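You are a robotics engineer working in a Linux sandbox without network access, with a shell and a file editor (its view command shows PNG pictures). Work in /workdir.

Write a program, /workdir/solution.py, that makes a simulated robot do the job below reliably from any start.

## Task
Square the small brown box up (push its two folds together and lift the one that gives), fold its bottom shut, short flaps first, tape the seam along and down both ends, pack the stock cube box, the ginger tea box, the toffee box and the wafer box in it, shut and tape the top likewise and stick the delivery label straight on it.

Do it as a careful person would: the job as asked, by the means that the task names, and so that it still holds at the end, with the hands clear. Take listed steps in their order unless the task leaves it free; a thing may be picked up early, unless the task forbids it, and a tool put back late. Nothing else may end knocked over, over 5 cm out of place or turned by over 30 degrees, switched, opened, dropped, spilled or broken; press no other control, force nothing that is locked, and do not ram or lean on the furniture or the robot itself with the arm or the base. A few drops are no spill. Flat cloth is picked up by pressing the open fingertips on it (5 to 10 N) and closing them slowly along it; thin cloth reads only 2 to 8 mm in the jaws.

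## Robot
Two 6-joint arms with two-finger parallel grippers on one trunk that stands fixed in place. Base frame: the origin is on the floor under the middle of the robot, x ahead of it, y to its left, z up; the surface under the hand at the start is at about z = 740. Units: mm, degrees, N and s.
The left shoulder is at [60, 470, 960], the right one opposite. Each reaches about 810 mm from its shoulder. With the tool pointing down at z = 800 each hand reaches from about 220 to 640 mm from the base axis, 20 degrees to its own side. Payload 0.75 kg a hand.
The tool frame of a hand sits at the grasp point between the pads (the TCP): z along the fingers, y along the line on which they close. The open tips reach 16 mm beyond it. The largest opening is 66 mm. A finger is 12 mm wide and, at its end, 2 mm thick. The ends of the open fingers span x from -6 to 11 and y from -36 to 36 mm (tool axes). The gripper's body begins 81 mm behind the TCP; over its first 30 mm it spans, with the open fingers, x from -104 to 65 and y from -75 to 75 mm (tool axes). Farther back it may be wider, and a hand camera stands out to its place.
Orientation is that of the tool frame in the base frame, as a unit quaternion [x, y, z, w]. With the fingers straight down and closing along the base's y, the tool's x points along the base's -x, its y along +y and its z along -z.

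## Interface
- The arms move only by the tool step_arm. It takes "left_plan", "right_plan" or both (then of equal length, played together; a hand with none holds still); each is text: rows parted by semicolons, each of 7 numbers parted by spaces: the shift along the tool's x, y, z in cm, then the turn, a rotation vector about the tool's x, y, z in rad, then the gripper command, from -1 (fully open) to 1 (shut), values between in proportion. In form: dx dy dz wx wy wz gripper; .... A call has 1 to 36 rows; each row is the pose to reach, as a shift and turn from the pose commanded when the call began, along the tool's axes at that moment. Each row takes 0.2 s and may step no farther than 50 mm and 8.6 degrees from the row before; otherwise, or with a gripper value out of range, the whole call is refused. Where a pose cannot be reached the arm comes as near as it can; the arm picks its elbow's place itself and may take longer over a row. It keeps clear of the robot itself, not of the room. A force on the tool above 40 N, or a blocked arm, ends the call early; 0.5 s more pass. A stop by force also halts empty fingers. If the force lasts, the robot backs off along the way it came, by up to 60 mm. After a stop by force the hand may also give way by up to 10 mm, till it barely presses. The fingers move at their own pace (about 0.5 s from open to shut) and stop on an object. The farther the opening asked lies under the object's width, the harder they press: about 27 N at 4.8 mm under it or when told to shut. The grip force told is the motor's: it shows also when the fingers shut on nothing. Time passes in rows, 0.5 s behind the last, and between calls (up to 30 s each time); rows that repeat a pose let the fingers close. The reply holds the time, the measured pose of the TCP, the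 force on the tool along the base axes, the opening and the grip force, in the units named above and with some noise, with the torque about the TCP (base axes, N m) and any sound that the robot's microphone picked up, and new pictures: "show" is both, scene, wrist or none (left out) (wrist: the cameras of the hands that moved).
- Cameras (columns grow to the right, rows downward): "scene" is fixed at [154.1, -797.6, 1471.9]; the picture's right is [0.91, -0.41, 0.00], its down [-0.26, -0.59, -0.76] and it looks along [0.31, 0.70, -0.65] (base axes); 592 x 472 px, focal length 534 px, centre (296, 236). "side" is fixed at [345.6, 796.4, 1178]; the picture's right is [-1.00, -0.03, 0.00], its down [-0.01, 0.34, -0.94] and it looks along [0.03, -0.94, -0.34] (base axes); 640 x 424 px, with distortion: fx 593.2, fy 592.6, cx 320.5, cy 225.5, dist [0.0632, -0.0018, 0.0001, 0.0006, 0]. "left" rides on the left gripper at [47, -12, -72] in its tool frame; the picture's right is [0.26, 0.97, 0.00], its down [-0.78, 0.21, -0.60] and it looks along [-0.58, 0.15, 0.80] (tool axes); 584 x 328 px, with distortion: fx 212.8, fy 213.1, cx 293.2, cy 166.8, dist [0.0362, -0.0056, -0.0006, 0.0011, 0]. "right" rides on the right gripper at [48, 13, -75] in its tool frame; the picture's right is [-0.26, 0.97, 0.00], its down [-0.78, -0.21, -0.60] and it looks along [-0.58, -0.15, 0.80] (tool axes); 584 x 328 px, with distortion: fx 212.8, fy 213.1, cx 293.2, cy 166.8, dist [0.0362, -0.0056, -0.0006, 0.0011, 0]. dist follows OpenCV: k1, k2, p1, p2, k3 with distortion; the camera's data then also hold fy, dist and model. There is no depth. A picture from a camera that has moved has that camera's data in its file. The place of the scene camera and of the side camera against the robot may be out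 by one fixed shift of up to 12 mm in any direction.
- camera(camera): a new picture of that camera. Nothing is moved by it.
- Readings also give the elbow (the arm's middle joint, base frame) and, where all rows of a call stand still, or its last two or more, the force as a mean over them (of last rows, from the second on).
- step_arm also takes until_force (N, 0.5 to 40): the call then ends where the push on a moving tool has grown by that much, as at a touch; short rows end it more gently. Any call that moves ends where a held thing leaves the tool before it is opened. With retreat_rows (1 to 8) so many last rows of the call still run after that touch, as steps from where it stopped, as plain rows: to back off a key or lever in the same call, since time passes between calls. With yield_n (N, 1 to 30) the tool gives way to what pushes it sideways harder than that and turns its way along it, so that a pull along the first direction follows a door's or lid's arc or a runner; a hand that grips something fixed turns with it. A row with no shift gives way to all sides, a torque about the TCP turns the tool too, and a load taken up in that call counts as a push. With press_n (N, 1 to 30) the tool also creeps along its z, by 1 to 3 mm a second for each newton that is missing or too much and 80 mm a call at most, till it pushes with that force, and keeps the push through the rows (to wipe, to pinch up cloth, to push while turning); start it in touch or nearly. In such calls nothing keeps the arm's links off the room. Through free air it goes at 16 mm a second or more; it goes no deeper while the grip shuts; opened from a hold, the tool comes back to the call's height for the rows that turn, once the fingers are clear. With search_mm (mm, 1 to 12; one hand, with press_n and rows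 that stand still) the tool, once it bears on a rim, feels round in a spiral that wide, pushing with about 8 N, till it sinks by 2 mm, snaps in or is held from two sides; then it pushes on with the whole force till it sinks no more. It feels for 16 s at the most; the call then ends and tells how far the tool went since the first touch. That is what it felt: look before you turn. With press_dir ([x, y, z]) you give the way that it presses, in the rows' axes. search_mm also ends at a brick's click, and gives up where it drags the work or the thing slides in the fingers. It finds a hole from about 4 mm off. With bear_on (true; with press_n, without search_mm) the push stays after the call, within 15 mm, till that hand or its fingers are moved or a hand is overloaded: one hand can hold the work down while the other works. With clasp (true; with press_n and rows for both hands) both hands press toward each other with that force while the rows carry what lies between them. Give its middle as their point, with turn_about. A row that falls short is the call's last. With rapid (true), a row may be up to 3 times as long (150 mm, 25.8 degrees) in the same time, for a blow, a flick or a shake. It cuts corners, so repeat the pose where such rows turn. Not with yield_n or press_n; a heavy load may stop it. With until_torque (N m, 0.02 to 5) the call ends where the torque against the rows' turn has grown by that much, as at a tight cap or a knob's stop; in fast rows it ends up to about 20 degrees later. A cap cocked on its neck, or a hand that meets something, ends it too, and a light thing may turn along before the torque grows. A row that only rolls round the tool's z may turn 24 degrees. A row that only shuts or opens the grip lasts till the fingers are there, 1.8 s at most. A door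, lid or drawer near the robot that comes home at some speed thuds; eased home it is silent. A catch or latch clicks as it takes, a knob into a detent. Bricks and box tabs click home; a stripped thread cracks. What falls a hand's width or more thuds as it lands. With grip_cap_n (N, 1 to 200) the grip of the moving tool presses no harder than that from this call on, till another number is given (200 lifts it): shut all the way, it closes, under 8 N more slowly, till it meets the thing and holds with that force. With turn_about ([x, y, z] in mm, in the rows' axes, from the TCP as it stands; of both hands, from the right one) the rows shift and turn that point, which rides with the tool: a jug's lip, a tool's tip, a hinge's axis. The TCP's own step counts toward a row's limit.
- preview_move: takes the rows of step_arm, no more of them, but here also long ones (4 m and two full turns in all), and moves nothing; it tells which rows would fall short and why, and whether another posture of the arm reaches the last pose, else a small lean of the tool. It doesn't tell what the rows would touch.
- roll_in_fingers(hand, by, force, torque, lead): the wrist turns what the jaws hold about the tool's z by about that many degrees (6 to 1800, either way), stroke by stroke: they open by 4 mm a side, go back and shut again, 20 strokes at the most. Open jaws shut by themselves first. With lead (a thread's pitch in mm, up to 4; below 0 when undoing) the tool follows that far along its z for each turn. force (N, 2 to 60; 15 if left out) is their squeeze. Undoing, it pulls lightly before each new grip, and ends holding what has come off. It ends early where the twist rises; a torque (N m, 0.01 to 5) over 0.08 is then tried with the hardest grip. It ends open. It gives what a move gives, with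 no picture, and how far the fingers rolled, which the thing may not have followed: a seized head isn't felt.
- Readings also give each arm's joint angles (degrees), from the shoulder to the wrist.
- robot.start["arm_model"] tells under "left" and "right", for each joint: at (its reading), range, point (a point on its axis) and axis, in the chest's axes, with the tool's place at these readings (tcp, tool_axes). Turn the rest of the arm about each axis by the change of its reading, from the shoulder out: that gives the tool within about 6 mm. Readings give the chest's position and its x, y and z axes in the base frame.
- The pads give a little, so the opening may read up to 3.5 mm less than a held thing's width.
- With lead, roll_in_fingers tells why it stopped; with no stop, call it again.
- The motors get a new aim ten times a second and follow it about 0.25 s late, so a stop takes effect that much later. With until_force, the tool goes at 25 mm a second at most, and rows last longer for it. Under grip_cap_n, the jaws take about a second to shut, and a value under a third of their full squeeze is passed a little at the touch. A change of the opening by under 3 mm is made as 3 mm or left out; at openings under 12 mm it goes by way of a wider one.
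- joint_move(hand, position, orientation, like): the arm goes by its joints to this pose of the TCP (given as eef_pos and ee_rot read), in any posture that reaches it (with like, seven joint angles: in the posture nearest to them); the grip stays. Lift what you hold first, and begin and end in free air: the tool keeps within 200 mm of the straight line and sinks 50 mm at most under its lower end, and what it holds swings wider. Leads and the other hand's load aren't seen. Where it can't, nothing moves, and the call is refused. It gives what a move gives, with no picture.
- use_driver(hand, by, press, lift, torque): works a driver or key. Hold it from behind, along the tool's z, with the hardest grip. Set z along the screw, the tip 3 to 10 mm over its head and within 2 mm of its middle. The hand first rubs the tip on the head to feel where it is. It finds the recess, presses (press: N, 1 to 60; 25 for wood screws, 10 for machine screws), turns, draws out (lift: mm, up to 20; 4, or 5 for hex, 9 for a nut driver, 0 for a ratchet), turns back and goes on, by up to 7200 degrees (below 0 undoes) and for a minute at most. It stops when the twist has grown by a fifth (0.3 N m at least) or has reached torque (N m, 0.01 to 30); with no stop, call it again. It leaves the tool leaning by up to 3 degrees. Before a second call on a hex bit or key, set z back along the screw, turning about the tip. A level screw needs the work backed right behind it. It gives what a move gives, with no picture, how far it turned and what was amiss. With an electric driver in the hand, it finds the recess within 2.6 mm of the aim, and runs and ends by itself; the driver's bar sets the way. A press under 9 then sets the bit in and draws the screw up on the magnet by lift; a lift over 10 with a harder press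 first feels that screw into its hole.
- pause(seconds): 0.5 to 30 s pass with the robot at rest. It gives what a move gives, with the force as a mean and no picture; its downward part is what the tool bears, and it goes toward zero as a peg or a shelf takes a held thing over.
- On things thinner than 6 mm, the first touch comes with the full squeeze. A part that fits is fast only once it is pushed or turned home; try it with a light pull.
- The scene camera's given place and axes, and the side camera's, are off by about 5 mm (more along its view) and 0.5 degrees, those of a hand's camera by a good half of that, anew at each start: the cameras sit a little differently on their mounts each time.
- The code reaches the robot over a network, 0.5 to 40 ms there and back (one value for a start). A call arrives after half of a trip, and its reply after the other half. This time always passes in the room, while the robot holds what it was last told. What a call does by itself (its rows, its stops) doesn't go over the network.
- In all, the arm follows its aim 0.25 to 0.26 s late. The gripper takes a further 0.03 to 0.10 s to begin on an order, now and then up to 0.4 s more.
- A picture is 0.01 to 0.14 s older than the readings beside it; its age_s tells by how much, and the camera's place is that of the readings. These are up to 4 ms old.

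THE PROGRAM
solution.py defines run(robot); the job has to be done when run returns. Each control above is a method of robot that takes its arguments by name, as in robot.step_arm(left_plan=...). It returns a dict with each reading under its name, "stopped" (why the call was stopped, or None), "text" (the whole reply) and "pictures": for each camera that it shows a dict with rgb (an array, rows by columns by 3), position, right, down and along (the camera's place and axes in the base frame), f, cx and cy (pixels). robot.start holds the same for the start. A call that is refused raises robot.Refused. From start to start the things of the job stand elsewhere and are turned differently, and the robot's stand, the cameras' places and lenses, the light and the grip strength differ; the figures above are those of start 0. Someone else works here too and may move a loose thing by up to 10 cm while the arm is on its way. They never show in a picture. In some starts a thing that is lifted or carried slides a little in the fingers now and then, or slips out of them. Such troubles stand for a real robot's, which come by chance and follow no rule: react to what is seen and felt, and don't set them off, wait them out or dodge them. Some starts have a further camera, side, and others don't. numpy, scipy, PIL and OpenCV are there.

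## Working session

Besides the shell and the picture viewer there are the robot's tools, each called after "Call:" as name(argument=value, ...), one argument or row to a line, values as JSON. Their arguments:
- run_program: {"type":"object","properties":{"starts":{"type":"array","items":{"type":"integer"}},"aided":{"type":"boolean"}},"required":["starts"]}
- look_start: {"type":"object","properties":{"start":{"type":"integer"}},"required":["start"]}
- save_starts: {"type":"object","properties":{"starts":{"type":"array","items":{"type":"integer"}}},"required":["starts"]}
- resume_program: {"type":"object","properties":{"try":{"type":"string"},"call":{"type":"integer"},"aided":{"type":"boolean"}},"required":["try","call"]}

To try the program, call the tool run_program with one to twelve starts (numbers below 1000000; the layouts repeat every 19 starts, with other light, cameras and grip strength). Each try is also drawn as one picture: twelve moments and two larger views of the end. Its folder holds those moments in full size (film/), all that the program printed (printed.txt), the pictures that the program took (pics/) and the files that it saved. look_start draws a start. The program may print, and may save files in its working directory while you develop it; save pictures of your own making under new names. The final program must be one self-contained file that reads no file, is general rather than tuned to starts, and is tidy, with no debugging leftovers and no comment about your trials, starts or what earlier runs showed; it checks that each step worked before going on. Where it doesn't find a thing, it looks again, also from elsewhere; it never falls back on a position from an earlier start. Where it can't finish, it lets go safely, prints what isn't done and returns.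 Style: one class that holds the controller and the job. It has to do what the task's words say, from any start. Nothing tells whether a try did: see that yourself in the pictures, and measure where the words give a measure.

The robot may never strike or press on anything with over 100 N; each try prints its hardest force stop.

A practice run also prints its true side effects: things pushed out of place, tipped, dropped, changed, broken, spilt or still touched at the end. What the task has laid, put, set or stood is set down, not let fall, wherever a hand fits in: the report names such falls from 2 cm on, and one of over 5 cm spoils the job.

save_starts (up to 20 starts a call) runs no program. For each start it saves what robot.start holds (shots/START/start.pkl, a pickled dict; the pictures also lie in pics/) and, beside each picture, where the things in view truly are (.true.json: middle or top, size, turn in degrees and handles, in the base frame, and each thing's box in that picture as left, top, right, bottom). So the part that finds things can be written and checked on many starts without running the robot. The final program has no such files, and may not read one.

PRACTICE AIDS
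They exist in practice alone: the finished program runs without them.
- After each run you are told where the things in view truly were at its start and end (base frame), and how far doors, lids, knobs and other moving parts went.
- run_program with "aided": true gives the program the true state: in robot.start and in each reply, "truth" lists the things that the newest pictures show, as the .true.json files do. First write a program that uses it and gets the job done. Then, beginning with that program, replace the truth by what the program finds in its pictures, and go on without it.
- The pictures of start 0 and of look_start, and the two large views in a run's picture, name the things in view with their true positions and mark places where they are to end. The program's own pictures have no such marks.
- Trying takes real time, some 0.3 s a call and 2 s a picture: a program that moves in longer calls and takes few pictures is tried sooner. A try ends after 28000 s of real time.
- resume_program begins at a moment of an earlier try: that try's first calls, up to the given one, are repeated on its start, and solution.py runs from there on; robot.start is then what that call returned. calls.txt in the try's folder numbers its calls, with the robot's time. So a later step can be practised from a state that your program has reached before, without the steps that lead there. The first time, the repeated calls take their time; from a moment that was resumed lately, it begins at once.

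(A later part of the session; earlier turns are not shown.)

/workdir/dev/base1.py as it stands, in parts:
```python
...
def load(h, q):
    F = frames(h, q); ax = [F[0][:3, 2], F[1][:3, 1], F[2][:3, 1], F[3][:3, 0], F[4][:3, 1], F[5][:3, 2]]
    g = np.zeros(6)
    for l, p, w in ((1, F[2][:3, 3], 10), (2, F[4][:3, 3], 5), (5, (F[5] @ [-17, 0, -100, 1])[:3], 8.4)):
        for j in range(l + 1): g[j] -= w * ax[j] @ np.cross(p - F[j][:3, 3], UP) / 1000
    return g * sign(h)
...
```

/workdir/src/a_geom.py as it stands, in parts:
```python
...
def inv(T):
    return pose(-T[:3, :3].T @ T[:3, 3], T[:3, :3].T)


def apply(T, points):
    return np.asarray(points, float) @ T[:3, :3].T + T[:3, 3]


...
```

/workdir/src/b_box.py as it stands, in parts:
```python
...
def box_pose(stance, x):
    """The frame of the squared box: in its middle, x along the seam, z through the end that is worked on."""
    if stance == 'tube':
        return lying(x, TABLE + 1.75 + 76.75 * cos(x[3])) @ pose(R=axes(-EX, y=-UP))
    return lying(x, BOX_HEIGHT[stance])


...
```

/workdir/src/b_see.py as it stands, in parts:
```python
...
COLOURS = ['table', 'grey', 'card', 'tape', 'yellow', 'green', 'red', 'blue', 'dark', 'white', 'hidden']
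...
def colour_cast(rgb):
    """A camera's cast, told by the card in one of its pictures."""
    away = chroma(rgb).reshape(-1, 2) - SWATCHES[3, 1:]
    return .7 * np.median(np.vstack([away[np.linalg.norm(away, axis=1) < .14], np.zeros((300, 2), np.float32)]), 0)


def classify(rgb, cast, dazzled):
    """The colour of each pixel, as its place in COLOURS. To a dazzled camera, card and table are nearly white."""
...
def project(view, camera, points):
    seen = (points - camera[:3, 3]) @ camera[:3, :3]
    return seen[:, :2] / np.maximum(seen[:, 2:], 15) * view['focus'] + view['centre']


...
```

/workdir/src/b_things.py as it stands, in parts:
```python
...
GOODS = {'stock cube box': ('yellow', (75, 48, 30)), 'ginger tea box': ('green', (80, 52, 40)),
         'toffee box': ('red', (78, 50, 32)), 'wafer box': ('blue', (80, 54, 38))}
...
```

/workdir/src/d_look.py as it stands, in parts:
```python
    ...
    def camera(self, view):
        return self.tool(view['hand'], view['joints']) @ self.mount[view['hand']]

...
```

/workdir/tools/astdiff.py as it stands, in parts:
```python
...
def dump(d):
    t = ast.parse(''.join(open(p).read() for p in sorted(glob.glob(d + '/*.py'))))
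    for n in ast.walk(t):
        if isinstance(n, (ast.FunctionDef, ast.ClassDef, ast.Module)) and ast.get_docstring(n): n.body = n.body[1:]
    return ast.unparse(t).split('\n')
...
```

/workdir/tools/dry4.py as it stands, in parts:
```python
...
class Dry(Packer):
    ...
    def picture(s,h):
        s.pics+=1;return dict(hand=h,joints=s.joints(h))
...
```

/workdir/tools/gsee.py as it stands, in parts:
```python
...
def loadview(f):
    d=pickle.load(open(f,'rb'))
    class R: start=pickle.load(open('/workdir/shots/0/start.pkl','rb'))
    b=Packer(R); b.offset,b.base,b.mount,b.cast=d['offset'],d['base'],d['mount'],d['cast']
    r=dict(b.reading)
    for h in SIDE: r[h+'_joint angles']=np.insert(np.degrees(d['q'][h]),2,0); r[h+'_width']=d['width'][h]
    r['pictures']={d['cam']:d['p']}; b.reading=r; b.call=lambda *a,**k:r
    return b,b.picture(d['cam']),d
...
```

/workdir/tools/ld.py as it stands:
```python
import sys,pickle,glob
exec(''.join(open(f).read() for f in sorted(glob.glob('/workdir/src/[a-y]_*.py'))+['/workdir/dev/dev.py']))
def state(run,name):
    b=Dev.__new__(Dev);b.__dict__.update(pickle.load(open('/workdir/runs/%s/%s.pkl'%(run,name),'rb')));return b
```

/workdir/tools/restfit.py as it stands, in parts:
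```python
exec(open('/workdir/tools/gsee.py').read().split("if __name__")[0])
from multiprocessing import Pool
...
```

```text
truly, at the end (base frame, mm): small brown box middle [390.0, -61.0, 792.0], turned -31.0 degrees; stock cube box middle [329.0, -60.0, 762.0], turned 151.0 degrees; small brown box inside top [350.0, -126.0, 748.0], turned -31.0 degrees; ginger tea box middle [377.0, -189.0, 767.0], turned -31.0 degrees; toffee box middle [286.0, -134.0, 763.0], turned -30.0 degrees; delivery label middle [364.0, -100.0, 845.0], turned -121.0 degrees; red tape gun middle [413.0, -599.0, 769.0], turned 2.0 degrees; small brown box back top flap middle [330.0, -159.0, 843.0], turned to 90.2 degrees (shut 90.0, open 0.0); small brown box back wall middle [310.0, -192.0, 792.0], turned to 90.2 degrees (shut 90.0, open 0.0); small brown box right wall middle [446.0, -185.0, 792.0], turned to 89.8 degrees (shut 90.0, open 0.0); small brown box left top flap middle [287.0, -88.0, 839.0], turned to 89.9 degrees (shut 90.0, open 0.0); small brown box front top flap middle [370.0, -93.0, 843.0], turned to 90.3 degrees (shut 90.0, open 0.0)
truly, parts that move: small brown box left wall turns from 90 (shut) to 0 (open) degrees: 2 at the start, 2 to 94 on the way, 89.8 at the end; small brown box left bottom flap turns from 90 (shut) to 0 (open) degrees: 0 at the start, 0 to 122.2 on the way, 89.7 at the end; small brown box front bottom flap turns from 90 (shut) to 0 (open) degrees: 0 at the start, -1.5 to 90.3 on the way, 90 at the end; small brown box left top flap turns from 90 (shut) to 0 (open) degrees: 0 at the start, 0 to 117.9 on the way, 89.9 at the end; small brown box front top flap turns from 90 (shut) to 0 (open) degrees: 0 at the start, -18.1 to 90.3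 on the way, 90.3 at the end; small brown box back wall turns from 90 (shut) to 0 (open) degrees: 178 at the start, 86 to 178 on the way, 90.2 at the end; small brown box back bottom flap turns from 90 (shut) to 0 (open) degrees: 0 at the start, -6.3 to 90.3 on the way, 90 at the end; small brown box back top flap turns from 90 (shut) to 0 (open) degrees: 0 at the start, -24.9 to 90.3 on the way, 90.2 at the end
Could not shut and tape its bottom: the long flap has jammed on a short one.
Could not shut and tape its bottom: the tape has gaps.
Could not shut and tape the top: the long flap has jammed on a short one.
Could not shut and tape the top: the tape was not cut.
Could not shut and tape the top: the tape was not cut.
Could not shut and tape the top: an arm could not follow.
The box is packed, taped and labelled.

start 269: the program ran to its end; ended at 1357 s after 487 calls; force stops 0; side effects: none; picture: runs/110_start269/film.png
truly, at the start (base frame, mm): small brown box middle [356.0, -117.0, 742.0], turned -97.0 degrees; stock cube box middle [529.0, 57.0, 755.0], turned 93.0 degrees; small brown box inside top [312.0, -111.0, 818.0], turned -97.0 degrees; ginger tea box middle [285.0, 196.0, 760.0], turned 4.0 degrees; toffee box middle [396.0, 128.0, 756.0], turned -12.0 degrees; wafer box middle [391.0, 269.0, 759.0], turned -67.0 degrees; delivery label middle [520.0, 202.0, 815.0], turned -76.0 degrees; small brown box left wall middle [361.0, -82.0, 748.0], turned to 2.0 degrees (shut 90.0, open 0.0); small brown box left bottom flap middle [277.0, -71.0, 748.0], turned to 0.0 degrees (shut 90.0, open 0.0); small brown box front bottom flap middle [268.0, -106.0, 742.0], turned to 0.0 degrees (shut 90.0, open 0.0); small brown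 box left top flap middle [445.0, -93.0, 748.0], turned to 0.0 degrees (shut 90.0, open 0.0); small brown box front top flap middle [444.0, -128.0, 742.0], turned to 0.0 degrees (shut 90.0, open 0.0); small brown box back wall middle [337.0, -266.0, 751.0], turned to 178.0 degrees (shut 90.0, open 0.0); small brown box back bottom flap middle [249.0, -254.0, 751.0], turned to 0.0 degrees (shut 90.0, open 0.0); small brown box back top flap middle [425.0, -277.0, 751.0], turned to 0.0 degrees (shut 90.0, open 0.0); label feeder middle [545.0, 208.0, 777.0], turned -76.0 degrees
truly, at the end (base frame, mm): small brown box middle [397.0, -65.0, 792.0], turned -33.0 degrees; stock cube box middle [333.0, -66.0, 762.0], turned 147.0 degrees; small brown box inside top [355.0, -129.0, 748.0], turned -33.0 degrees; ginger tea box middle [376.0, -198.0, 767.0], turned 150.0 degrees; toffee box middle [288.0, -135.0, 763.0], turned -33.0 degrees; wafer box middle [415.0, -125.0, 766.0], turned -33.0 degrees; delivery label middle [370.0, -105.0, 845.0], turned -124.0 degrees; red tape gun middle [422.0, -509.0, 769.0], turned 19.0 degrees; small brown box back top flap middle [333.0, -161.0, 843.0], turned to 90.2 degrees (shut 90.0, open 0.0); small brown box back wall middle [312.0, -193.0, 792.0], turned to 90.1 degrees (shut 90.0, open 0.0); small brown box right top flap middle [416.0, -169.0, 839.0], turned to 90.0 degrees (shut 90.0, open 0.0); small brown box right wall middle [448.0, -191.0, 792.0], turned to 89.9 degrees (shut 90.0, open 0.0); small brown box front top flap middle [376.0, -97.0, 843.0], turned to 90.3 degrees (shut 90.0, open 0.0); small brown box left top flap middle [293.0, -88.0, 839.0], turned to 90.0 degrees (shut 90.0, open 0.0)
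truly, parts that move: small brown box left wall turns from 90 (shut) to 0 (open) degrees: 2 at the start, 2 to 92.5 on the way, 89.9 at the end; small brown box left bottom flap turns from 90 (shut) to 0 (open) degrees: 0 at the start, 0 to 125.5 on the way, 89.7 at the end; small brown box front bottom flap turns from 90 (shut) to 0 (open) degrees: 0 at the start, -1.5 to 90.3 on the way, 90 at the end; small brown box left top flap turns from 90 (shut) to 0 (open) degrees: 0 at the start, 0 to 119.4 on the way, 90 at the end; small brown box front top flap turns from 90 (shut) to 0 (open) degrees: 0 at the start, -23.4 to 90.3 on the way, 90.3 at the end; small brown box back wall turns from 90 (shut) to 0 (open) degrees: 178 at the start, 87.5 to 178 on the way, 90.1 at the end; small brown box back bottom flap turns from 90 (shut) to 0 (open) degrees: 0 at the start, -9.7 to 90.3 on the way, 90 at the end; small brown box back top flap turns from 90 (shut) to 0 (open) degrees: 0 at the start, -25 to 90.3 on the way, 90.2 at the end
The box is packed, taped and labelled.

start 270: the program ran to its end; ended at 1436 s after 516 calls; force stops 0; side effects: none; picture: runs/110_start270/film.png
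truly, at the start (base frame, mm): small brown box middle [401.0, -155.0, 742.0], turned -88.0 degrees; stock cube box middle [257.0, 144.0, 755.0], turned -22.0 degrees; small brown box inside top [356.0, -157.0, 818.0], turned -88.0 degrees; ginger tea box middle [259.0, 260.0, 760.0], turned 14.0 degrees; toffee box middle [431.0, 61.0, 756.0], turned 32.0 degrees; wafer box middle [412.0, 203.0, 759.0], turned -18.0 degrees; delivery label middle [546.0, 126.0, 815.0], turned -71.0 degrees; small brown box left wall middle [399.0, -120.0, 748.0], turned to 2.0 degrees (shut 90.0, open 0.0); small brown box front bottom flap middle [312.0, -159.0, 742.0], turned to 0.0 degrees (shut 90.0, open 0.0); small brown box left bottom flap middle [314.0, -124.0, 748.0], turned to 0.0 degrees (shut 90.0, open 0.0); small brown box back wall middle [407.0, -305.0, 751.0], turned to 178.0 degrees (shut 90.0, open 0.0); small brown box back bottom flap middle [318.0, -309.0, 751.0], turned to 0.0 degrees (shut 90.0, open 0.0); small brown box left top flap middle [484.0, -117.0, 748.0], turned to 0.0 degrees (shut 90.0, open 0.0); small brown box front top flap middle [490.0, -152.0, 742.0], turned to 0.0 degrees (shut 90.0, open 0.0); small brown box right wall middle [408.0, -341.0, 744.0], turned to 2.0 degrees (shut 90.0, open 0.0); label feeder middle [570.0, 135.0, 777.0], turned -71.0 degrees
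truly, at the end (base frame, mm): small brown box middle [384.0, -57.0, 792.0], turned -38.0 degrees; stock cube box middle [322.0, -53.0, 762.0], turned 144.0 degrees; small brown box inside top [337.0, -117.0, 748.0], turned -38.0 degrees; ginger tea box middle [404.0, -114.0, 767.0], turned -40.0 degrees; toffee box middle [273.0, -121.0, 763.0], turned 142.0 degrees; wafer box middle [355.0, -180.0, 766.0], turned -38.0 degrees; delivery label middle [352.0, -91.0, 846.0], turned -128.0 degrees; red tape gun middle [421.0, -495.0, 769.0], turned -1.0 degrees; small brown box back top flap middle [314.0, -148.0, 843.0], turned to 90.2 degrees (shut 90.0, open 0.0); small brown box right top flap middle [395.0, -163.0, 839.0], turned to 90.0 degrees (shut 90.0, open 0.0); small brown box back wall middle [290.0, -178.0, 792.0], turned to 90.2 degrees (shut 90.0, open 0.0); small brown box right wall middle [426.0, -186.0, 792.0], turned to 89.8 degrees (shut 90.0, open 0.0); small brown box front top flap middle [361.0, -87.0, 843.0], turned to 90.3 degrees (shut 90.0, open 0.0)
truly, parts that move: small brown box left wall turns from 90 (shut) to 0 (open) degrees: 2 at the start, 2 to 90.1 on the way, 89.8 at the end; small brown box front bottom flap turns from 90 (shut) to 0 (open) degrees: 0 at the start, -1.5 to 90.3 on the way, 90 at the end; small brown box left bottom flap turns from 90 (shut) to 0 (open) degrees: 0 at the start, 0 to 122.3 on the way, 89.7 at the end; small brown box back wall turns from 90 (shut) to 0 (open) degrees: 178 at the start, 90 to 178 on the way, 90.2 at the end; small brown box back bottom flap turns from 90 (shut) to 0 (open) degrees: 0 at the start, -10.6 to 90.3 on the way, 90 at the end; small brown box left top flap turns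 from 90 (shut) to 0 (open) degrees: 0 at the start, 0 to 120 on the way, 90 at the end; small brown box front top flap turns from 90 (shut) to 0 (open) degrees: 0 at the start, -23.6 to 90.3 on the way, 90.3 at the end; small brown box right wall turns from 90 (shut) to 0 (open) degrees: 2 at the start, 2 to 90 on the way, 89.8 at the end
The box is packed, taped and labelled.

start 271: the program ran to its end; ended at 1429 s after 525 calls; force stops 0; side effects: none; picture: runs/110_start271/film.png
truly, at the start (base frame, mm): stock cube box middle [264.0, 54.0, 755.0], turned -14.0 degrees; small brown box inside top [279.0, -168.0, 818.0], turned -75.0 degrees; ginger tea box middle [252.0, 188.0, 760.0], turned -7.0 degrees; toffee box middle [401.0, 119.0, 756.0], turned 4.0 degrees; wafer box middle [391.0, 267.0, 759.0], turned -93.0 degrees; delivery label middle [526.0, 86.0, 815.0], turned -72.0 degrees; small brown box back wall middle [361.0, -300.0, 751.0], turned to 178.0 degrees (shut 90.0, open 0.0); label feeder middle [551.0, 94.0, 777.0], turned -72.0 degrees; small brown box back top flap middle [447.0, -277.0, 751.0], turned to 0.0 degrees (shut 90.0, open 0.0); small brown box left wall middle [313.0, -122.0, 748.0], turned to 2.0 degrees (shut 90.0, open 0.0); small brown box back bottom flap middle [276.0, -324.0, 751.0], turned to 0.0 degrees (shut 90.0, open 0.0); small brown box right wall middle [371.0, -334.0, 744.0], turned to 2.0 degrees (shut 90.0, open 0.0); small brown box front top flap middle [408.0, -132.0, 742.0], turned to 0.0 degrees (shut 90.0, open 0.0); small brown box front bottom flap middle [236.0, -179.0, 742.0], turned to 0.0 degrees (shut 90.0, open 0.0); small brown box left top flap middle [395.0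, -100.0, 748.0], turned to 0.0 degrees (shut 90.0, open 0.0); small brown box right top flap middle [453.0, -312.0, 744.0], turned to -0.0 degrees (shut 90.0, open 0.0)
truly, at the end (base frame, mm): small brown box middle [409.0, -62.0, 792.0], turned -35.0 degrees; stock cube box middle [350.0, -61.0, 762.0], turned -34.0 degrees; small brown box inside top [366.0, -125.0, 748.0], turned -35.0 degrees; ginger tea box middle [436.0, -121.0, 767.0], turned 146.0 degrees; toffee box middle [301.0, -131.0, 763.0], turned -34.0 degrees; wafer box middle [390.0, -187.0, 766.0], turned -35.0 degrees; delivery label middle [379.0, -103.0, 845.0], turned -124.0 degrees; red tape gun middle [370.0, -546.0, 769.0], turned -1.0 degrees; small brown box back top flap middle [344.0, -157.0, 843.0], turned to 90.2 degrees (shut 90.0, open 0.0); small brown box back wall middle [322.0, -189.0, 792.0], turned to 90.2 degrees (shut 90.0, open 0.0); small brown box right top flap middle [426.0, -167.0, 839.0], turned to 90.0 degrees (shut 90.0, open 0.0); small brown box right wall middle [458.0, -189.0, 792.0], turned to 89.8 degrees (shut 90.0, open 0.0); small brown box front top flap middle [388.0, -94.0, 843.0], turned to 90.3 degrees (shut 90.0, open 0.0); small brown box left top flap middle [305.0, -84.0, 839.0], turned to 90.0 degrees (shut 90.0, open 0.0)
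truly, parts that move: small brown box back wall turns from 90 (shut) to 0 (open) degrees: 178 at the start, 89.8 to 178 on the way, 90.2 at the end; small brown box back top flap turns from 90 (shut) to 0 (open) degrees: 0 at the start, -24.8 to 90.3 on the way, 90.2 at the end; small brown box left wall turns from 90 (shut) to 0 (open) degrees: 2 at the start, 2 to 90.2 on the way, 89.8 at the end; small brown box back bottom flap turns from 90 (shut) to 0 (open) degrees: 0 at the start, -9.6 to 90.3 on the way, 90 at the end; small brown box right wall turns from 90 (shut) to 0 (open) degrees: 2 at the start, 2 to 90.2 on the way, 89.8 at the end; small brown box front top flap turns from 90 (shut) to 0 (open) degrees: 0 at the start, -24.5 to 90.3 on the way, 90.3 at the end; small brown box front bottom flap turns from 90 (shut) to 0 (open) degrees: 0 at the start, -1.5 to 90.3 on the way, 90 at the end; small brown box left top flap turns from 90 (shut) to 0 (open) degrees: 0 at the start, 0 to 117.1 on the way, 90 at the end
Could not pack 1 of the goods: a move was stopped in row 7 (left hand): the held thing left the tool; the commanded pose is now the measured one.
Could not pack 1 of the goods: the stock cube box has tipped over.
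The box is packed, taped and labelled.

start 272: the program ran to its end; ended at 1446 s after 527 calls; force stops 0; side effects: none; picture: runs/110_start272/film.png
truly, at the start (base frame, mm): small brown box middle [357.0, -196.0, 742.0], turned -115.0 degrees; stock cube box middle [252.0, 14.0, 755.0], turned 0.0 degrees; small brown box inside top [316.0, -177.0, 818.0], turned -115.0 degrees; ginger tea box middle [346.0, 243.0, 760.0], turned 15.0 degrees; toffee box middle [355.0, -10.0, 756.0], turned -8.0 degrees; wafer box middle [325.0, 135.0, 759.0], turned 126.0 degrees; delivery label middle [493.0, 44.0, 815.0], turned -73.0 degrees; small brown box back top flap middle [374.0, -369.0, 751.0], turned to 0.0 degrees (shut 90.0, open 0.0); small brown box front top flap middle [437.0, -233.0, 742.0], turned to 0.0 degrees (shut 90.0, open 0.0); label feeder middle [518.0, 51.0, 777.0], turned -73.0 degrees; small brown box left top flap middle [448.0, -200.0, 748.0], turned to 0.0 degrees (shut 90.0, open 0.0); red tape gun middle [394.0, -575.0, 769.0], turned 27.0 degrees; small brown box back wall middle [293.0, -332.0, 751.0], turned to 178.0 degrees (shut 90.0, open 0.0); small brown box left bottom flap middle [294.0, -128.0, 748.0], turned to 0.0 degrees (shut 90.0, open 0.0); small brown box left wall middle [371.0, -164.0, 748.0], turned to 2.0 degrees (shut 90.0, open 0.0); leaflet middle [728.0, -222.0, 873.0], turned -97.0 degrees
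truly, at the end (base frame, mm): small brown box middle [367.0, -52.0, 792.0], turned -30.0 degrees; stock cube box middle [307.0, -58.0, 762.0], turned 150.0 degrees; small brown box inside top [329.0, -119.0, 748.0], turned -30.0 degrees; ginger tea box middle [398.0, -103.0, 767.0], turned 152.0 degrees; toffee box middle [264.0, -128.0, 763.0], turned -30.0 degrees; wafer box middle [359.0, -180.0, 766.0], turned 145.0 degrees; delivery label middle [345.0, -90.0, 846.0], turned -119.0 degrees; red tape gun middle [397.0, -577.0, 769.0], turned 26.0 degrees; small brown box back top flap middle [310.0, -152.0, 843.0], turned to 90.2 degrees (shut 90.0, open 0.0); small brown box back wall middle [291.0, -186.0, 792.0], turned to 90.2 degrees (shut 90.0, open 0.0); small brown box right top flap middle [393.0, -155.0, 839.0], turned to 89.9 degrees (shut 90.0, open 0.0); small brown box right wall middle [426.0, -174.0, 792.0], turned to 89.8 degrees (shut 90.0, open 0.0); small brown box front top flap middle [348.0, -85.0, 843.0], turned to 90.3 degrees (shut 90.0, open 0.0); small brown box left top flap middle [265.0, -82.0, 839.0], turned to 89.9 degrees (shut 90.0, open 0.0)
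truly, parts that move: small brown box back top flap turns from 90 (shut) to 0 (open) degrees: 0 at the start, -24.9 to 90.3 on the way, 90.2 at the end; small brown box front top flap turns from 90 (shut) to 0 (open) degrees: 0 at the start, -24.2 to 90.3 on the way, 90.3 at the end; small brown box left top flap turns from 90 (shut) to 0 (open) degrees: 0 at the start, 0 to 118.9 on the way, 89.9 at the end; small brown box back wall turns from 90 (shut) to 0 (open) degrees: 178 at the start, 88.1 to 178 on the way, 90.2 at the end; small brown box left bottom flap turns from 90 (shut) to 0 (open) degrees: 0 at the start, 0 to 119.4 on the way, 89.7 at the end; small brown box left wall turns from 90 (shut) to 0 (open) degrees: 2 at the start, 2 to 91.9 on the way, 89.8 at the end; small brown box back bottom flap turns from 90 (shut) to 0 (open) degrees: 0 at the start, -10.4 to 90.3 on the way, 90 at the end; small brown box right bottom flap turns from 90 (shut) to 0 (open) degrees: -0 at the start, -0 to 125.4 on the way, 89.7 at the end
The box is packed, taped and labelled.

start 273: the program ran to its end; ended at 1329 s after 476 calls; force stops 1, the hardest at 45 N; side effects: none; picture: runs/110_start273/film.png
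truly, at the start (base frame, mm): small brown box middle [319.0, -153.0, 742.0], turned -80.0 degrees; stock cube box middle [330.0, 60.0, 755.0], turned -93.0 degrees; small brown box inside top [275.0, -161.0, 818.0], turned -80.0 degrees; ginger tea box middle [304.0, 259.0, 760.0], turned 74.0 degrees; toffee box middle [448.0, 64.0, 756.0], turned -40.0 degrees; wafer box middle [456.0, 219.0, 759.0], turned 21.0 degrees; delivery label middle [598.0, 136.0, 815.0], turned -113.0 degrees; small brown box left wall middle [313.0, -118.0, 748.0], turned to 2.0 degrees (shut 90.0, open 0.0); small brown box left top flap middle [397.0, -103.0, 748.0], turned to 0.0 degrees (shut 90.0, open 0.0); small brown box left bottom flap middle [229.0, -133.0, 748.0], turned to 0.0 degrees (shut 90.0, open 0.0); small brown box front bottom flap middle [232.0, -169.0, 742.0], turned to 0.0 degrees (shut 90.0, open 0.0); small brown box back wall middle [346.0, -300.0, 751.0], turned to 178.0 degrees (shut 90.0, open 0.0); small brown box front top flap middle [407.0, -137.0, 742.0], turned to 0.0 degrees (shut 90.0, open 0.0); small brown box back bottom flap middle [258.0, -316.0, 751.0], turned to 0.0 degrees (shut 90.0, open 0.0); label feeder middle [622.0, 126.0, 777.0], turned -113.0 degrees; small brown box back top flap middle [433.0, -285.0, 751.0], turned to 0.0 degrees (shut 90.0, open 0.0)
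truly, at the end (base frame, mm): small brown box middle [392.0, -51.0, 792.0], turned -31.0 degrees; stock cube box middle [324.0, -57.0, 762.0], turned -32.0 degrees; small brown box inside top [353.0, -117.0, 748.0], turned -31.0 degrees; ginger tea box middle [378.0, -183.0, 767.0], turned 152.0 degrees; toffee box middle [288.0, -126.0, 763.0], turned 149.0 degrees; wafer box middle [419.0, -111.0, 766.0], turned 152.0 degrees; delivery label middle [370.0, -88.0, 845.0], turned -121.0 degrees; small brown box back top flap middle [333.0, -151.0, 843.0], turned to 90.2 degrees (shut 90.0, open 0.0); red tape gun middle [518.0, -466.0, 769.0], turned 21.0 degrees; small brown box back wall middle [314.0, -184.0, 792.0], turned to 90.2 degrees (shut 90.0, open 0.0); small brown box right top flap middle [416.0, -155.0, 839.0], turned to 90.0 degrees (shut 90.0, open 0.0); small brown box right wall middle [449.0, -175.0, 792.0], turned to 89.8 degrees (shut 90.0, open 0.0)
truly, parts that move: small brown box left wall turns from 90 (shut) to 0 (open) degrees: 2 at the start, 2 to 92.7 on the way, 89.8 at the end; small brown box left top flap turns from 90 (shut) to 0 (open) degrees: 0 at the start, 0 to 120.9 on the way, 90 at the end; small brown box left bottom flap turns from 90 (shut) to 0 (open) degrees: 0 at the start, 0 to 117.9 on the way, 89.7 at the end; small brown box front bottom flap turns from 90 (shut) to 0 (open) degrees: 0 at the start, -1.4 to 90.3 on the way, 90 at the end; small brown box back wall turns from 90 (shut) to 0 (open) degrees: 178 at the start, 87.3 to 178 on the way, 90.2 at the end; small brown box front top flap turns from 90 (shut) to 0 (open) degrees: 0 at the start, -20.4 to 90.3 on the way, 90.3 at the end; small brown box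 back bottom flap turns from 90 (shut) to 0 (open) degrees: 0 at the start, -10.7 to 90.3 on the way, 90 at the end; small brown box back top flap turns from 90 (shut) to 0 (open) degrees: 0 at the start, -25.5 to 90.3 on the way, 90.2 at the end
The box is packed, taped and labelled.

start 274: the program ran to its end; ended at 1442 s after 551 calls; force stops 0; side effects: none; picture: runs/110_start274/film.png
truly, at the start (base frame, mm): small brown box middle [414.0, -150.0, 742.0], turned -74.0 degrees; stock cube box middle [296.0, 34.0, 755.0], turned 15.0 degrees; small brown box inside top [371.0, -163.0, 818.0], turned -74.0 degrees; ginger tea box middle [241.0, 159.0, 760.0], turned -3.0 degrees; toffee box middle [415.0, 35.0, 756.0], turned -84.0 degrees; wafer box middle [404.0, 218.0, 759.0], turned 154.0 degrees; delivery label middle [540.0, 58.0, 815.0], turned -55.0 degrees; small brown box back wall middle [456.0, -294.0, 751.0], turned to 178.0 degrees (shut 90.0, open 0.0); small brown box right wall middle [466.0, -328.0, 744.0], turned to 2.0 degrees (shut 90.0, open 0.0); small brown box back top flap middle [541.0, -269.0, 751.0], turned to 0.0 degrees (shut 90.0, open 0.0); small brown box right top flap middle [547.0, -304.0, 744.0], turned to -0.0 degrees (shut 90.0, open 0.0); small brown box back bottom flap middle [371.0, -319.0, 751.0], turned to 0.0 degrees (shut 90.0, open 0.0); small brown box right bottom flap middle [384.0, -352.0, 744.0], turned to -0.0 degrees (shut 90.0, open 0.0); red tape gun middle [433.0, -515.0, 769.0], turned -1.0 degrees; leaflet middle [722.0, -254.0, 873.0], turned -84.0 degrees; small brown box front top flap middle [499.0, -125.0, 742.0], turned to 0.0 degrees (shut 90.0, open 0.0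)
truly, at the end (base frame, mm): small brown box middle [307.0, -144.0, 792.0], turned -2.0 degrees; stock cube box middle [254.0, -177.0, 762.0], turned 178.0 degrees; small brown box inside top [304.0, -220.0, 748.0], turned -2.0 degrees; ginger tea box middle [359.0, -264.0, 767.0], turned -179.0 degrees; toffee box middle [253.0, -259.0, 763.0], turned 178.0 degrees; wafer box middle [354.0, -182.0, 766.0], turned -179.0 degrees; delivery label middle [300.0, -189.0, 845.0], turned -92.0 degrees; small brown box back top flap middle [304.0, -259.0, 843.0], turned to 90.2 degrees (shut 90.0, open 0.0); small brown box back wall middle [303.0, -297.0, 792.0], turned to 90.4 degrees (shut 90.0, open 0.0); small brown box right top flap middle [378.0, -223.0, 839.0], turned to 89.9 degrees (shut 90.0, open 0.0); small brown box left top flap middle [231.0, -218.0, 839.0], turned to 89.9 degrees (shut 90.0, open 0.0); red tape gun middle [437.0, -519.0, 769.0], turned -2.0 degrees; small brown box front top flap middle [306.0, -182.0, 843.0], turned to 90.2 degrees (shut 90.0, open 0.0); small brown box right wall middle [417.0, -224.0, 792.0], turned to 89.6 degrees (shut 90.0, open 0.0); small brown box left wall middle [193.0, -217.0, 792.0], turned to 89.6 degrees (shut 90.0, open 0.0); small brown box back bottom flap middle [304.0, -259.0, 742.0], turned to 90.0 degrees (shut 90.0, open 0.0)
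truly, parts that move: small brown box back wall turns from 90 (shut) to 0 (open) degrees: 178 at the start, 90 to 178 on the way, 90.4 at the end; small brown box right wall turns from 90 (shut) to 0 (open) degrees: 2 at the start, 2 to 90 on the way, 89.6 at the end; small brown box back top flap turns from 90 (shut) to 0 (open) degrees: 0 at the start, -25 to 90.3 on the way, 90.2 at the end; small brown box right top flap turns from 90 (shut) to 0 (open) degrees: -0 at the start, -0 to 118.6 on the way, 89.9 at the end; small brown box back bottom flap turns from 90 (shut) to 0 (open) degrees: 0 at the start, -11.1 to 90.3 on the way, 90 at the end; small brown box right bottom flap turns from 90 (shut) to 0 (open) degrees: -0 at the start, -0 to 127.8 on the way, 89.7 at the end; small brown box front top flap turns from 90 (shut) to 0 (open) degrees: 0 at the start, -23.2 to 90.3 on the way, 90.2 at the end; small brown box front bottom flap turns from 90 (shut) to 0 (open) degrees: 0 at the start, -1.1 to 90.3 on the way, 90 at the end
Could not pack 3 of the goods: a move was stopped in row 9 (left hand): the held thing left the tool; the commanded pose is now the measured one.
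Could not pack 3 of the goods: a move was stopped in row 8 (right hand): the held thing left the tool; the commanded pose is now the measured one.
The box is packed, taped and labelled.

start 275: the program ran to its end; ended at 1327 s after 479 calls; force stops 0; side effects: none; picture: runs/110_start275/film.png
truly, at the start (base frame, mm): small brown box middle [405.0, -105.0, 742.0], turned -84.0 degrees; stock cube box middle [408.0, 68.0, 755.0], turned 171.0 degrees; small brown box inside top [360.0, -110.0, 818.0], turned -84.0 degrees; ginger tea box middle [328.0, 271.0, 760.0], turned 85.0 degrees; toffee box middle [442.0, 170.0, 756.0], turned 96.0 degrees; wafer box middle [589.0, 260.0, 759.0], turned -172.0 degrees; delivery label middle [610.0, 132.0, 815.0], turned -111.0 degrees; small brown box left bottom flap middle [316.0, -79.0, 748.0], turned to 0.0 degrees (shut 90.0, open 0.0); small brown box front bottom flap middle [316.0, -114.0, 742.0], turned to 0.0 degrees (shut 90.0, open 0.0); small brown box left wall middle [401.0, -70.0, 748.0], turned to 2.0 degrees (shut 90.0, open 0.0); small brown box back bottom flap middle [332.0, -264.0, 751.0], turned to 0.0 degrees (shut 90.0, open 0.0); small brown box left top flap middle [485.0, -61.0, 748.0], turned to 0.0 degrees (shut 90.0, open 0.0); small brown box back wall middle [420.0, -254.0, 751.0], turned to 178.0 degrees (shut 90.0, open 0.0); small brown box front top flap middle [493.0, -96.0, 742.0], turned to 0.0 degrees (shut 90.0, open 0.0); small brown box right bottom flap middle [339.0, -298.0, 744.0], turned to -0.0 degrees (shut 90.0, open 0.0); small brown box right wall middle [424.0, -289.0, 744.0], turned to 2.0 degrees (shut 90.0, open 0.0)
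truly, at the end (base frame, mm): small brown box middle [405.0, -79.0, 792.0], turned -35.0 degrees; stock cube box middle [343.0, -78.0, 762.0], turned -36.0 degrees; small brown box inside top [361.0, -141.0, 748.0], turned -35.0 degrees; ginger tea box middle [431.0, -134.0, 767.0], turned 147.0 degrees; toffee box middle [300.0, -148.0, 763.0], turned -34.0 degrees; wafer box middle [384.0, -207.0, 766.0], turned 143.0 degrees; delivery label middle [378.0, -120.0, 845.0], turned -124.0 degrees; small brown box back top flap middle [339.0, -173.0, 843.0], turned to 90.2 degrees (shut 90.0, open 0.0); small brown box back wall middle [317.0, -204.0, 792.0], turned to 90.2 degrees (shut 90.0, open 0.0); small brown box right top flap middle [421.0, -184.0, 839.0], turned to 90.0 degrees (shut 90.0, open 0.0); small brown box right wall middle [452.0, -206.0, 792.0], turned to 89.8 degrees (shut 90.0, open 0.0); small brown box front top flap middle [383.0, -110.0, 843.0], turned to 90.3 degrees (shut 90.0, open 0.0); small brown box left top flap middle [301.0, -99.0, 839.0], turned to 90.0 degrees (shut 90.0, open 0.0); red tape gun middle [567.0, -411.0, 769.0], turned 20.0 degrees; small brown box back bottom flap middle [339.0, -173.0, 742.0], turned to 90.0 degrees (shut 90.0, open 0.0)
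truly, parts that move: small brown box left bottom flap turns from 90 (shut) to 0 (open) degrees: 0 at the start, 0 to 129.1 on the way, 89.7 at the end; small brown box front bottom flap turns from 90 (shut) to 0 (open) degrees: 0 at the start, -1.4 to 90.3 on the way, 90 at the end; small brown box left wall turns from 90 (shut) to 0 (open) degrees: 2 at the start, 2 to 90.7 on the way, 89.8 at the end; small brown box back bottom flap turns from 90 (shut) to 0 (open) degrees: 0 at the start, -10.5 to 90.3 on the way, 90 at the end; small brown box left top flap turns from 90 (shut) to 0 (open) degrees: 0 at the start, 0 to 122.1 on the way, 90 at the end; small brown box back wall turns from 90 (shut) to 0 (open) degrees: 178 at the start, 89.3 to 178 on the way, 90.2 at the end; small brown box front top flap turns from 90 (shut) to 0 (open) degrees: 0 at the start, -23.7 to 90.3 on the way, 90.3 at the end; small brown box right bottom flap turns from 90 (shut) to 0 (open) degrees: -0 at the start, -0 to 123.8 on the way, 89.7 at the end
Could not shut and tape the top: an arm could not follow.
The box is packed, taped and labelled.

start 276: the program ran to its end; ended at 1322 s after 472 calls; force stops 0; side effects: none; picture: runs/110_start276/film.png
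truly, at the start (base frame, mm): small brown box middle [375.0, -153.0, 742.0], turned -73.0 degrees; stock cube box middle [352.0, 87.0, 755.0], turned -107.0 degrees; small brown box inside top [332.0, -166.0, 818.0], turned -73.0 degrees; ginger tea box middle [336.0, 238.0, 760.0], turned -14.0 degrees; toffee box middle [447.0, 103.0, 756.0], turned 51.0 degrees; wafer box middle [561.0, -25.0, 759.0], turned -152.0 degrees; delivery label middle [570.0, 118.0, 815.0], turned -63.0 degrees; small brown box back bottom flap middle [333.0, -322.0, 751.0], turned to 0.0 degrees (shut 90.0, open 0.0); small brown box back wall middle [418.0, -297.0, 751.0], turned to 178.0 degrees (shut 90.0, open 0.0); small brown box front bottom flap middle [290.0, -179.0, 742.0], turned to 0.0 degrees (shut 90.0, open 0.0); small brown box left bottom flap middle [283.0, -144.0, 748.0], turned to 0.0 degrees (shut 90.0, open 0.0); small brown box left wall middle [365.0, -120.0, 748.0], turned to 2.0 degrees (shut 90.0, open 0.0); small brown box right bottom flap middle [346.0, -355.0, 744.0], turned to -0.0 degrees (shut 90.0, open 0.0); small brown box right wall middle [428.0, -331.0, 744.0], turned to 2.0 degrees (shut 90.0, open 0.0); small brown box back top flap middle [503.0, -272.0, 751.0], turned to 0.0 degrees (shut 90.0, open 0.0); small brown box front top flap middle [460.0, -128.0, 742.0], turned to 0.0 degrees (shut 90.0, open 0.0)
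truly, at the end (base frame, mm): small brown box middle [402.0, -50.0, 792.0], turned -33.0 degrees; stock cube box middle [341.0, -51.0, 762.0], turned -34.0 degrees; small brown box inside top [360.0, -114.0, 748.0], turned -33.0 degrees; ginger tea box middle [424.0, -107.0, 767.0], turned 147.0 degrees; toffee box middle [296.0, -120.0, 763.0], turned -32.0 degrees; wafer box middle [382.0, -178.0, 766.0], turned 147.0 degrees; delivery label middle [373.0, -88.0, 845.0], turned -123.0 degrees; red tape gun middle [428.0, -500.0, 769.0], turned 1.0 degrees; small brown box back top flap middle [340.0, -147.0, 843.0], turned to 90.2 degrees (shut 90.0, open 0.0); small brown box back wall middle [319.0, -179.0, 792.0], turned to 90.3 degrees (shut 90.0, open 0.0); small brown box right top flap middle [422.0, -155.0, 839.0], turned to 90.0 degrees (shut 90.0, open 0.0); small brown box right wall middle [454.0, -176.0, 792.0], turned to 89.7 degrees (shut 90.0, open 0.0)
truly, parts that move: small brown box back bottom flap turns from 90 (shut) to 0 (open) degrees: 0 at the start, -9.6 to 90.3 on the way, 90 at the end; small brown box back wall turns from 90 (shut) to 0 (open) degrees: 178 at the start, 89.9 to 178 on the way, 90.3 at the end; small brown box front bottom flap turns from 90 (shut) to 0 (open) degrees: 0 at the start, -1.4 to 90.3 on the way, 90 at the end; small brown box left bottom flap turns from 90 (shut) to 0 (open) degrees: 0 at the start, 0 to 123.4 on the way, 89.7 at the end; small brown box left wall turns from 90 (shut) to 0 (open) degrees: 2 at the start, 2 to 90.2 on the way, 89.7 at the end; small brown box right bottom flap turns from 90 (shut) to 0 (open) degrees: -0 at the start, -0 to 122.1 on the way, 89.7 at the end; small brown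 box right wall turns from 90 (shut) to 0 (open) degrees: 2 at the start, 2 to 90.2 on the way, 89.7 at the end; small brown box back top flap turns from 90 (shut) to 0 (open) degrees: 0 at the start, -25.5 to 90.3 on the way, 90.2 at the end
The box is packed, taped and labelled.

start 277: the program ran to its end; ended at 1403 s after 512 calls; force stops 0; side effects: none; picture: runs/110_start277/film.png
truly, at the start (base frame, mm): small brown box middle [399.0, -94.0, 742.0], turned -107.0 degrees; stock cube box middle [231.0, 85.0, 755.0], turned 1.0 degrees; small brown box inside top [356.0, -81.0, 818.0], turned -107.0 degrees; ginger tea box middle [359.0, 99.0, 760.0], turned 164.0 degrees; toffee box middle [330.0, 294.0, 756.0], turned -62.0 degrees; wafer box middle [295.0, 193.0, 759.0], turned -5.0 degrees; delivery label middle [482.0, 155.0, 815.0], turned -61.0 degrees; label feeder middle [505.0, 167.0, 777.0], turned -61.0 degrees; small brown box left bottom flap middle [328.0, -35.0, 748.0], turned to 0.0 degrees (shut 90.0, open 0.0); small brown box front bottom flap middle [314.0, -68.0, 742.0], turned to 0.0 degrees (shut 90.0, open 0.0); small brown box back bottom flap middle [270.0, -211.0, 751.0], turned to 0.0 degrees (shut 90.0, open 0.0); small brown box left wall middle [409.0, -61.0, 748.0], turned to 2.0 degrees (shut 90.0, open 0.0); small brown box back wall middle [355.0, -237.0, 751.0], turned to 178.0 degrees (shut 90.0, open 0.0); small brown box right bottom flap middle [263.0, -246.0, 744.0], turned to -0.0 degrees (shut 90.0, open 0.0); small brown box left top flap middle [491.0, -86.0, 748.0], turned to 0.0 degrees (shut 90.0, open 0.0); small brown box right wall middle [344.0, -271.0, 744.0], turned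 to 2.0 degrees (shut 90.0, open 0.0)
truly, at the end (base frame, mm): small brown box middle [395.0, -47.0, 792.0], turned -35.0 degrees; stock cube box middle [335.0, -46.0, 762.0], turned 146.0 degrees; small brown box inside top [352.0, -111.0, 748.0], turned -35.0 degrees; ginger tea box middle [426.0, -105.0, 767.0], turned -36.0 degrees; toffee box middle [291.0, -120.0, 763.0], turned 145.0 degrees; wafer box middle [376.0, -172.0, 766.0], turned 145.0 degrees; delivery label middle [366.0, -89.0, 845.0], turned -127.0 degrees; red tape gun middle [382.0, -500.0, 769.0], turned 0.0 degrees; small brown box back top flap middle [330.0, -143.0, 843.0], turned to 90.2 degrees (shut 90.0, open 0.0); small brown box right top flap middle [412.0, -153.0, 839.0], turned to 90.0 degrees (shut 90.0, open 0.0); small brown box back wall middle [308.0, -174.0, 792.0], turned to 90.2 degrees (shut 90.0, open 0.0); small brown box right wall middle [444.0, -174.0, 792.0], turned to 89.8 degrees (shut 90.0, open 0.0); small brown box front top flap middle [374.0, -79.0, 843.0], turned to 90.3 degrees (shut 90.0, open 0.0)
truly, parts that move: small brown box left bottom flap turns from 90 (shut) to 0 (open) degrees: 0 at the start, 0 to 126.2 on the way, 89.7 at the end; small brown box front bottom flap turns from 90 (shut) to 0 (open) degrees: 0 at the start, -1.4 to 90.3 on the way, 90 at the end; small brown box back bottom flap turns from 90 (shut) to 0 (open) degrees: 0 at the start, -9.8 to 90.3 on the way, 90 at the end; small brown box left wall turns from 90 (shut) to 0 (open) degrees: 2 at the start, 2 to 91.4 on the way, 89.8 at the end; small brown box back wall turns from 90 (shut) to 0 (open) degrees: 178 at the start, 88.7 to 178 on the way, 90.2 at the end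; small brown box right bottom flap turns from 90 (shut) to 0 (open) degrees: -0 at the start, -0 to 125.1 on the way, 89.7 at the end; small brown box left top flap turns from 90 (shut) to 0 (open) degrees: 0 at the start, 0 to 117.3 on the way, 90 at the end; small brown box right wall turns from 90 (shut) to 0 (open) degrees: 2 at the start, 2 to 91.3 on the way, 89.8 at the end
The box is packed, taped and labelled.
```

```bash
cd /workdir
ls runs/110_start267/ ; ls runs/110_start267/pics | sed -n 55,75p | tr '\n' ' '; grep -n camera runs/110_start267/calls.txt | sed -n 52,72p | cut -c1-100; cat tools/mont.py
```

```text
calls.txt
film
film.png
pics
printed.txt
solution.py
107_right.json 107_right.png 109_right.json 109_right.png 116_right.json 116_right.png 123_right.json 123_right.png 143_right.json 143_right.png 157_right.json 157_right.png 174_right.json 174_right.png 184_right.json 184_right.png 186_right.json 186_right.png 188_right.json 188_right.png 192_right.json 259:259 769.0 s camera
272:272 804.5 s camera
276:276 808.3 s camera
281:281 820.0 s camera
287:287 830.4 s camera
289:289 834.1 s camera
292:292 846.2 s camera
296:296 850.0 s camera
309:309 887.4 s camera
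313:313 891.1 s camera
319:319 912.3 s camera
325:325 922.7 s camera
327:327 925.7 s camera
329:329 931.7 s camera
333:333 940.6 s camera
343:343 960.0 s camera
345:345 962.3 s camera
347:347 966.2 s camera
349:349 971.1 s camera
353:353 974.8 s camera
366:366 1012.0 s camera
import sys,pickle,numpy as np,cv2
def mont(ims,cols,out,scale=1.0,labels=None):
    h=max(i.shape[0] for i in ims);w=max(i.shape[1] for i in ims)
    rows=(len(ims)+cols-1)//cols
    M=np.zeros((rows*h,cols*w,3),np.uint8)
    for k,i in enumerate(ims):
        i=i.copy()
        if labels: cv2.putText(i,str(labels[k]),(5,20),0,0.6,(0,255,255),2)
        M[k//cols*h:k//cols*h+i.shape[0],k%cols*w:k%cols*w+i.shape[1]]=i
    if scale!=1: M=cv2.resize(M,None,fx=scale,fy=scale,interpolation=cv2.INTER_AREA if scale<1 else cv2.INTER_CUBIC)
    cv2.imwrite(out,M)
if __name__=='__main__':
    out=sys.argv[1];cols=int(sys.argv[2]);sc=float(sys.argv[3]);fs=sys.argv[4:]
    mont([cv2.imread(f) for f in fs],cols,out,sc,[f.split('/')[-1][:-4] if 'shots' not in f else f.split('/')[1] for f in fs])
```

```bash
cd /workdir && ls runs/110_start267/pics | grep png | awk -F_ '$1>340 && $1<470' | tr '\n' ' '; cd runs/110_start267/pics; python3 /workdir/tools/mont.py /workdir/view/a.png 4 0.7 $(ls *_right.png | awk -F_ '$1>380 && $1<470' | head -12)
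```

```text
342_left.png 355_right.png 359_right.png 366_right.png 372_right.png 374_right.png 376_left.png 381_left.png 391_right.png 393_left.png 395_right.png 397_left.png 401_left.png 415_right.png 419_right.png 425_right.png 432_right.png 437_right.png 439_right.png 441_right.png 444_right.png 447_right.png 451_left.png 452_right.png 454_left.png 455_right.png 459_right.png 461_right.png 463_right.png 467_right.png 
```

View /workdir/view/a.png

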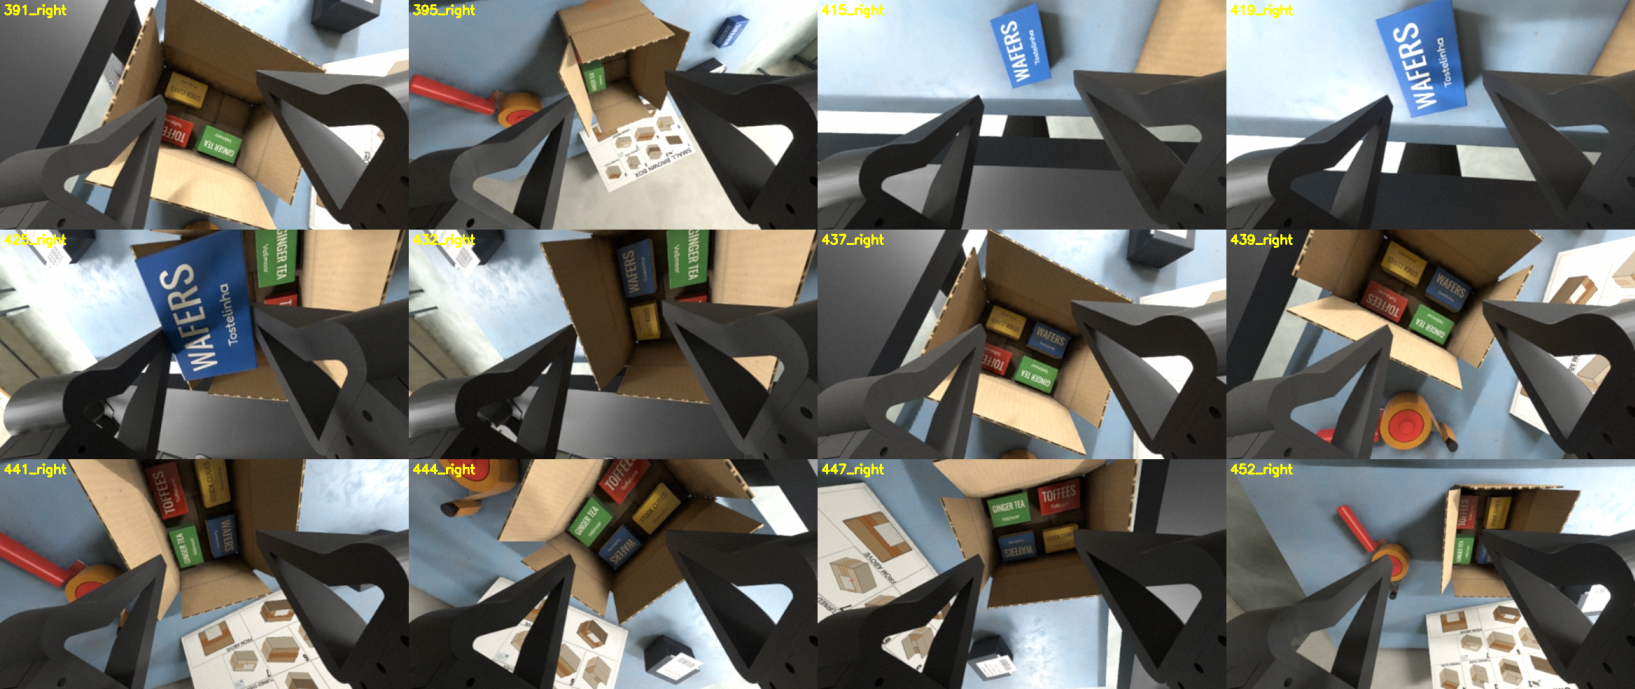

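```bash
cd /workdir && cat > tools/inbox.py <<'EOF'
exec(open('/workdir/tools/gsee.py').read().split("if __name__")[0])
from multiprocessing import Pool
def one(f):
    d=pickle.load(open(f,'rb'))
    if 'in_box' not in d.get('where','') or not d.get('truth'): return None
    out=[]
    for gain in (1,.5):
        b,v,d=loadview(f)
        if gain<1:
            d['p']['rgb'][:]=(d['p']['rgb']*gain); v=b.picture('right')
        B=box_pose('upright',d['known']['upright']); grid=apply(B,np.mgrid[-95:96:10,-55:56:10,-12:-11].reshape(3,-1).T)
        px=project(v,b.camera(v),grid).T[::-1]
        cls=map_coordinates(v['colours'],px,order=0,cval=COLOURS.index('hidden'))
        logs=np.stack([map_coordinates(v['logs'][...,k],px,order=0) for k in range(3)],-1)
        inside={t['name'] for t in d['truth'] if t['name'] in GOODS and (np.abs(apply(inv(B),t['centre'])[:2])<[110,75]).all()}
        out.append((f[14:],gain,cls,logs,inside,b.cast['right']))
    return out
fs=[f for f in sorted(glob.glob('/workdir/runs/*/*.pk')) if f[14:17]>='079']
with Pool(4) as p: R=[o for r in p.map(one,fs,16) if r for o in r]
pickle.dump(R,open('/tmp/inbox.pkl','wb')); print(len(R))
EOF
time python3 tools/inbox.py
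cat > /tmp/c.py <<'EOF'
exec(open('/workdir/tools/ld.py').read())
import collections
im=cv2.imread('runs/110_start267/pics/432_right.png')[...,::-1].astype(np.float32)
first=cv2.imread(sorted(glob.glob('runs/110_start267/pics/*_right.png'))[1])[...,::-1].astype(np.float32)
cast=colour_cast(first); c=classify(im,cast,False)
print(cast, np.median(im[30:85,330:345].reshape(-1,3),0), collections.Counter(COLOURS[k] for k in c[25:88,312:345].ravel()))
print('floor',np.median(im[100:150,365:372].reshape(-1,3),0),'wall',np.median(im[60:150,260:300].reshape(-1,3),0))
EOF
python3 /tmp/c.py
```

```text
744
[-0.  0.] [39. 51. 68.] Counter({'dark': 2003, 'blue': 76})
floor [69. 67. 63.] wall [68. 49. 27.]
real	1m1.521s
user	1m49.176s
sys	0m3.023s
```

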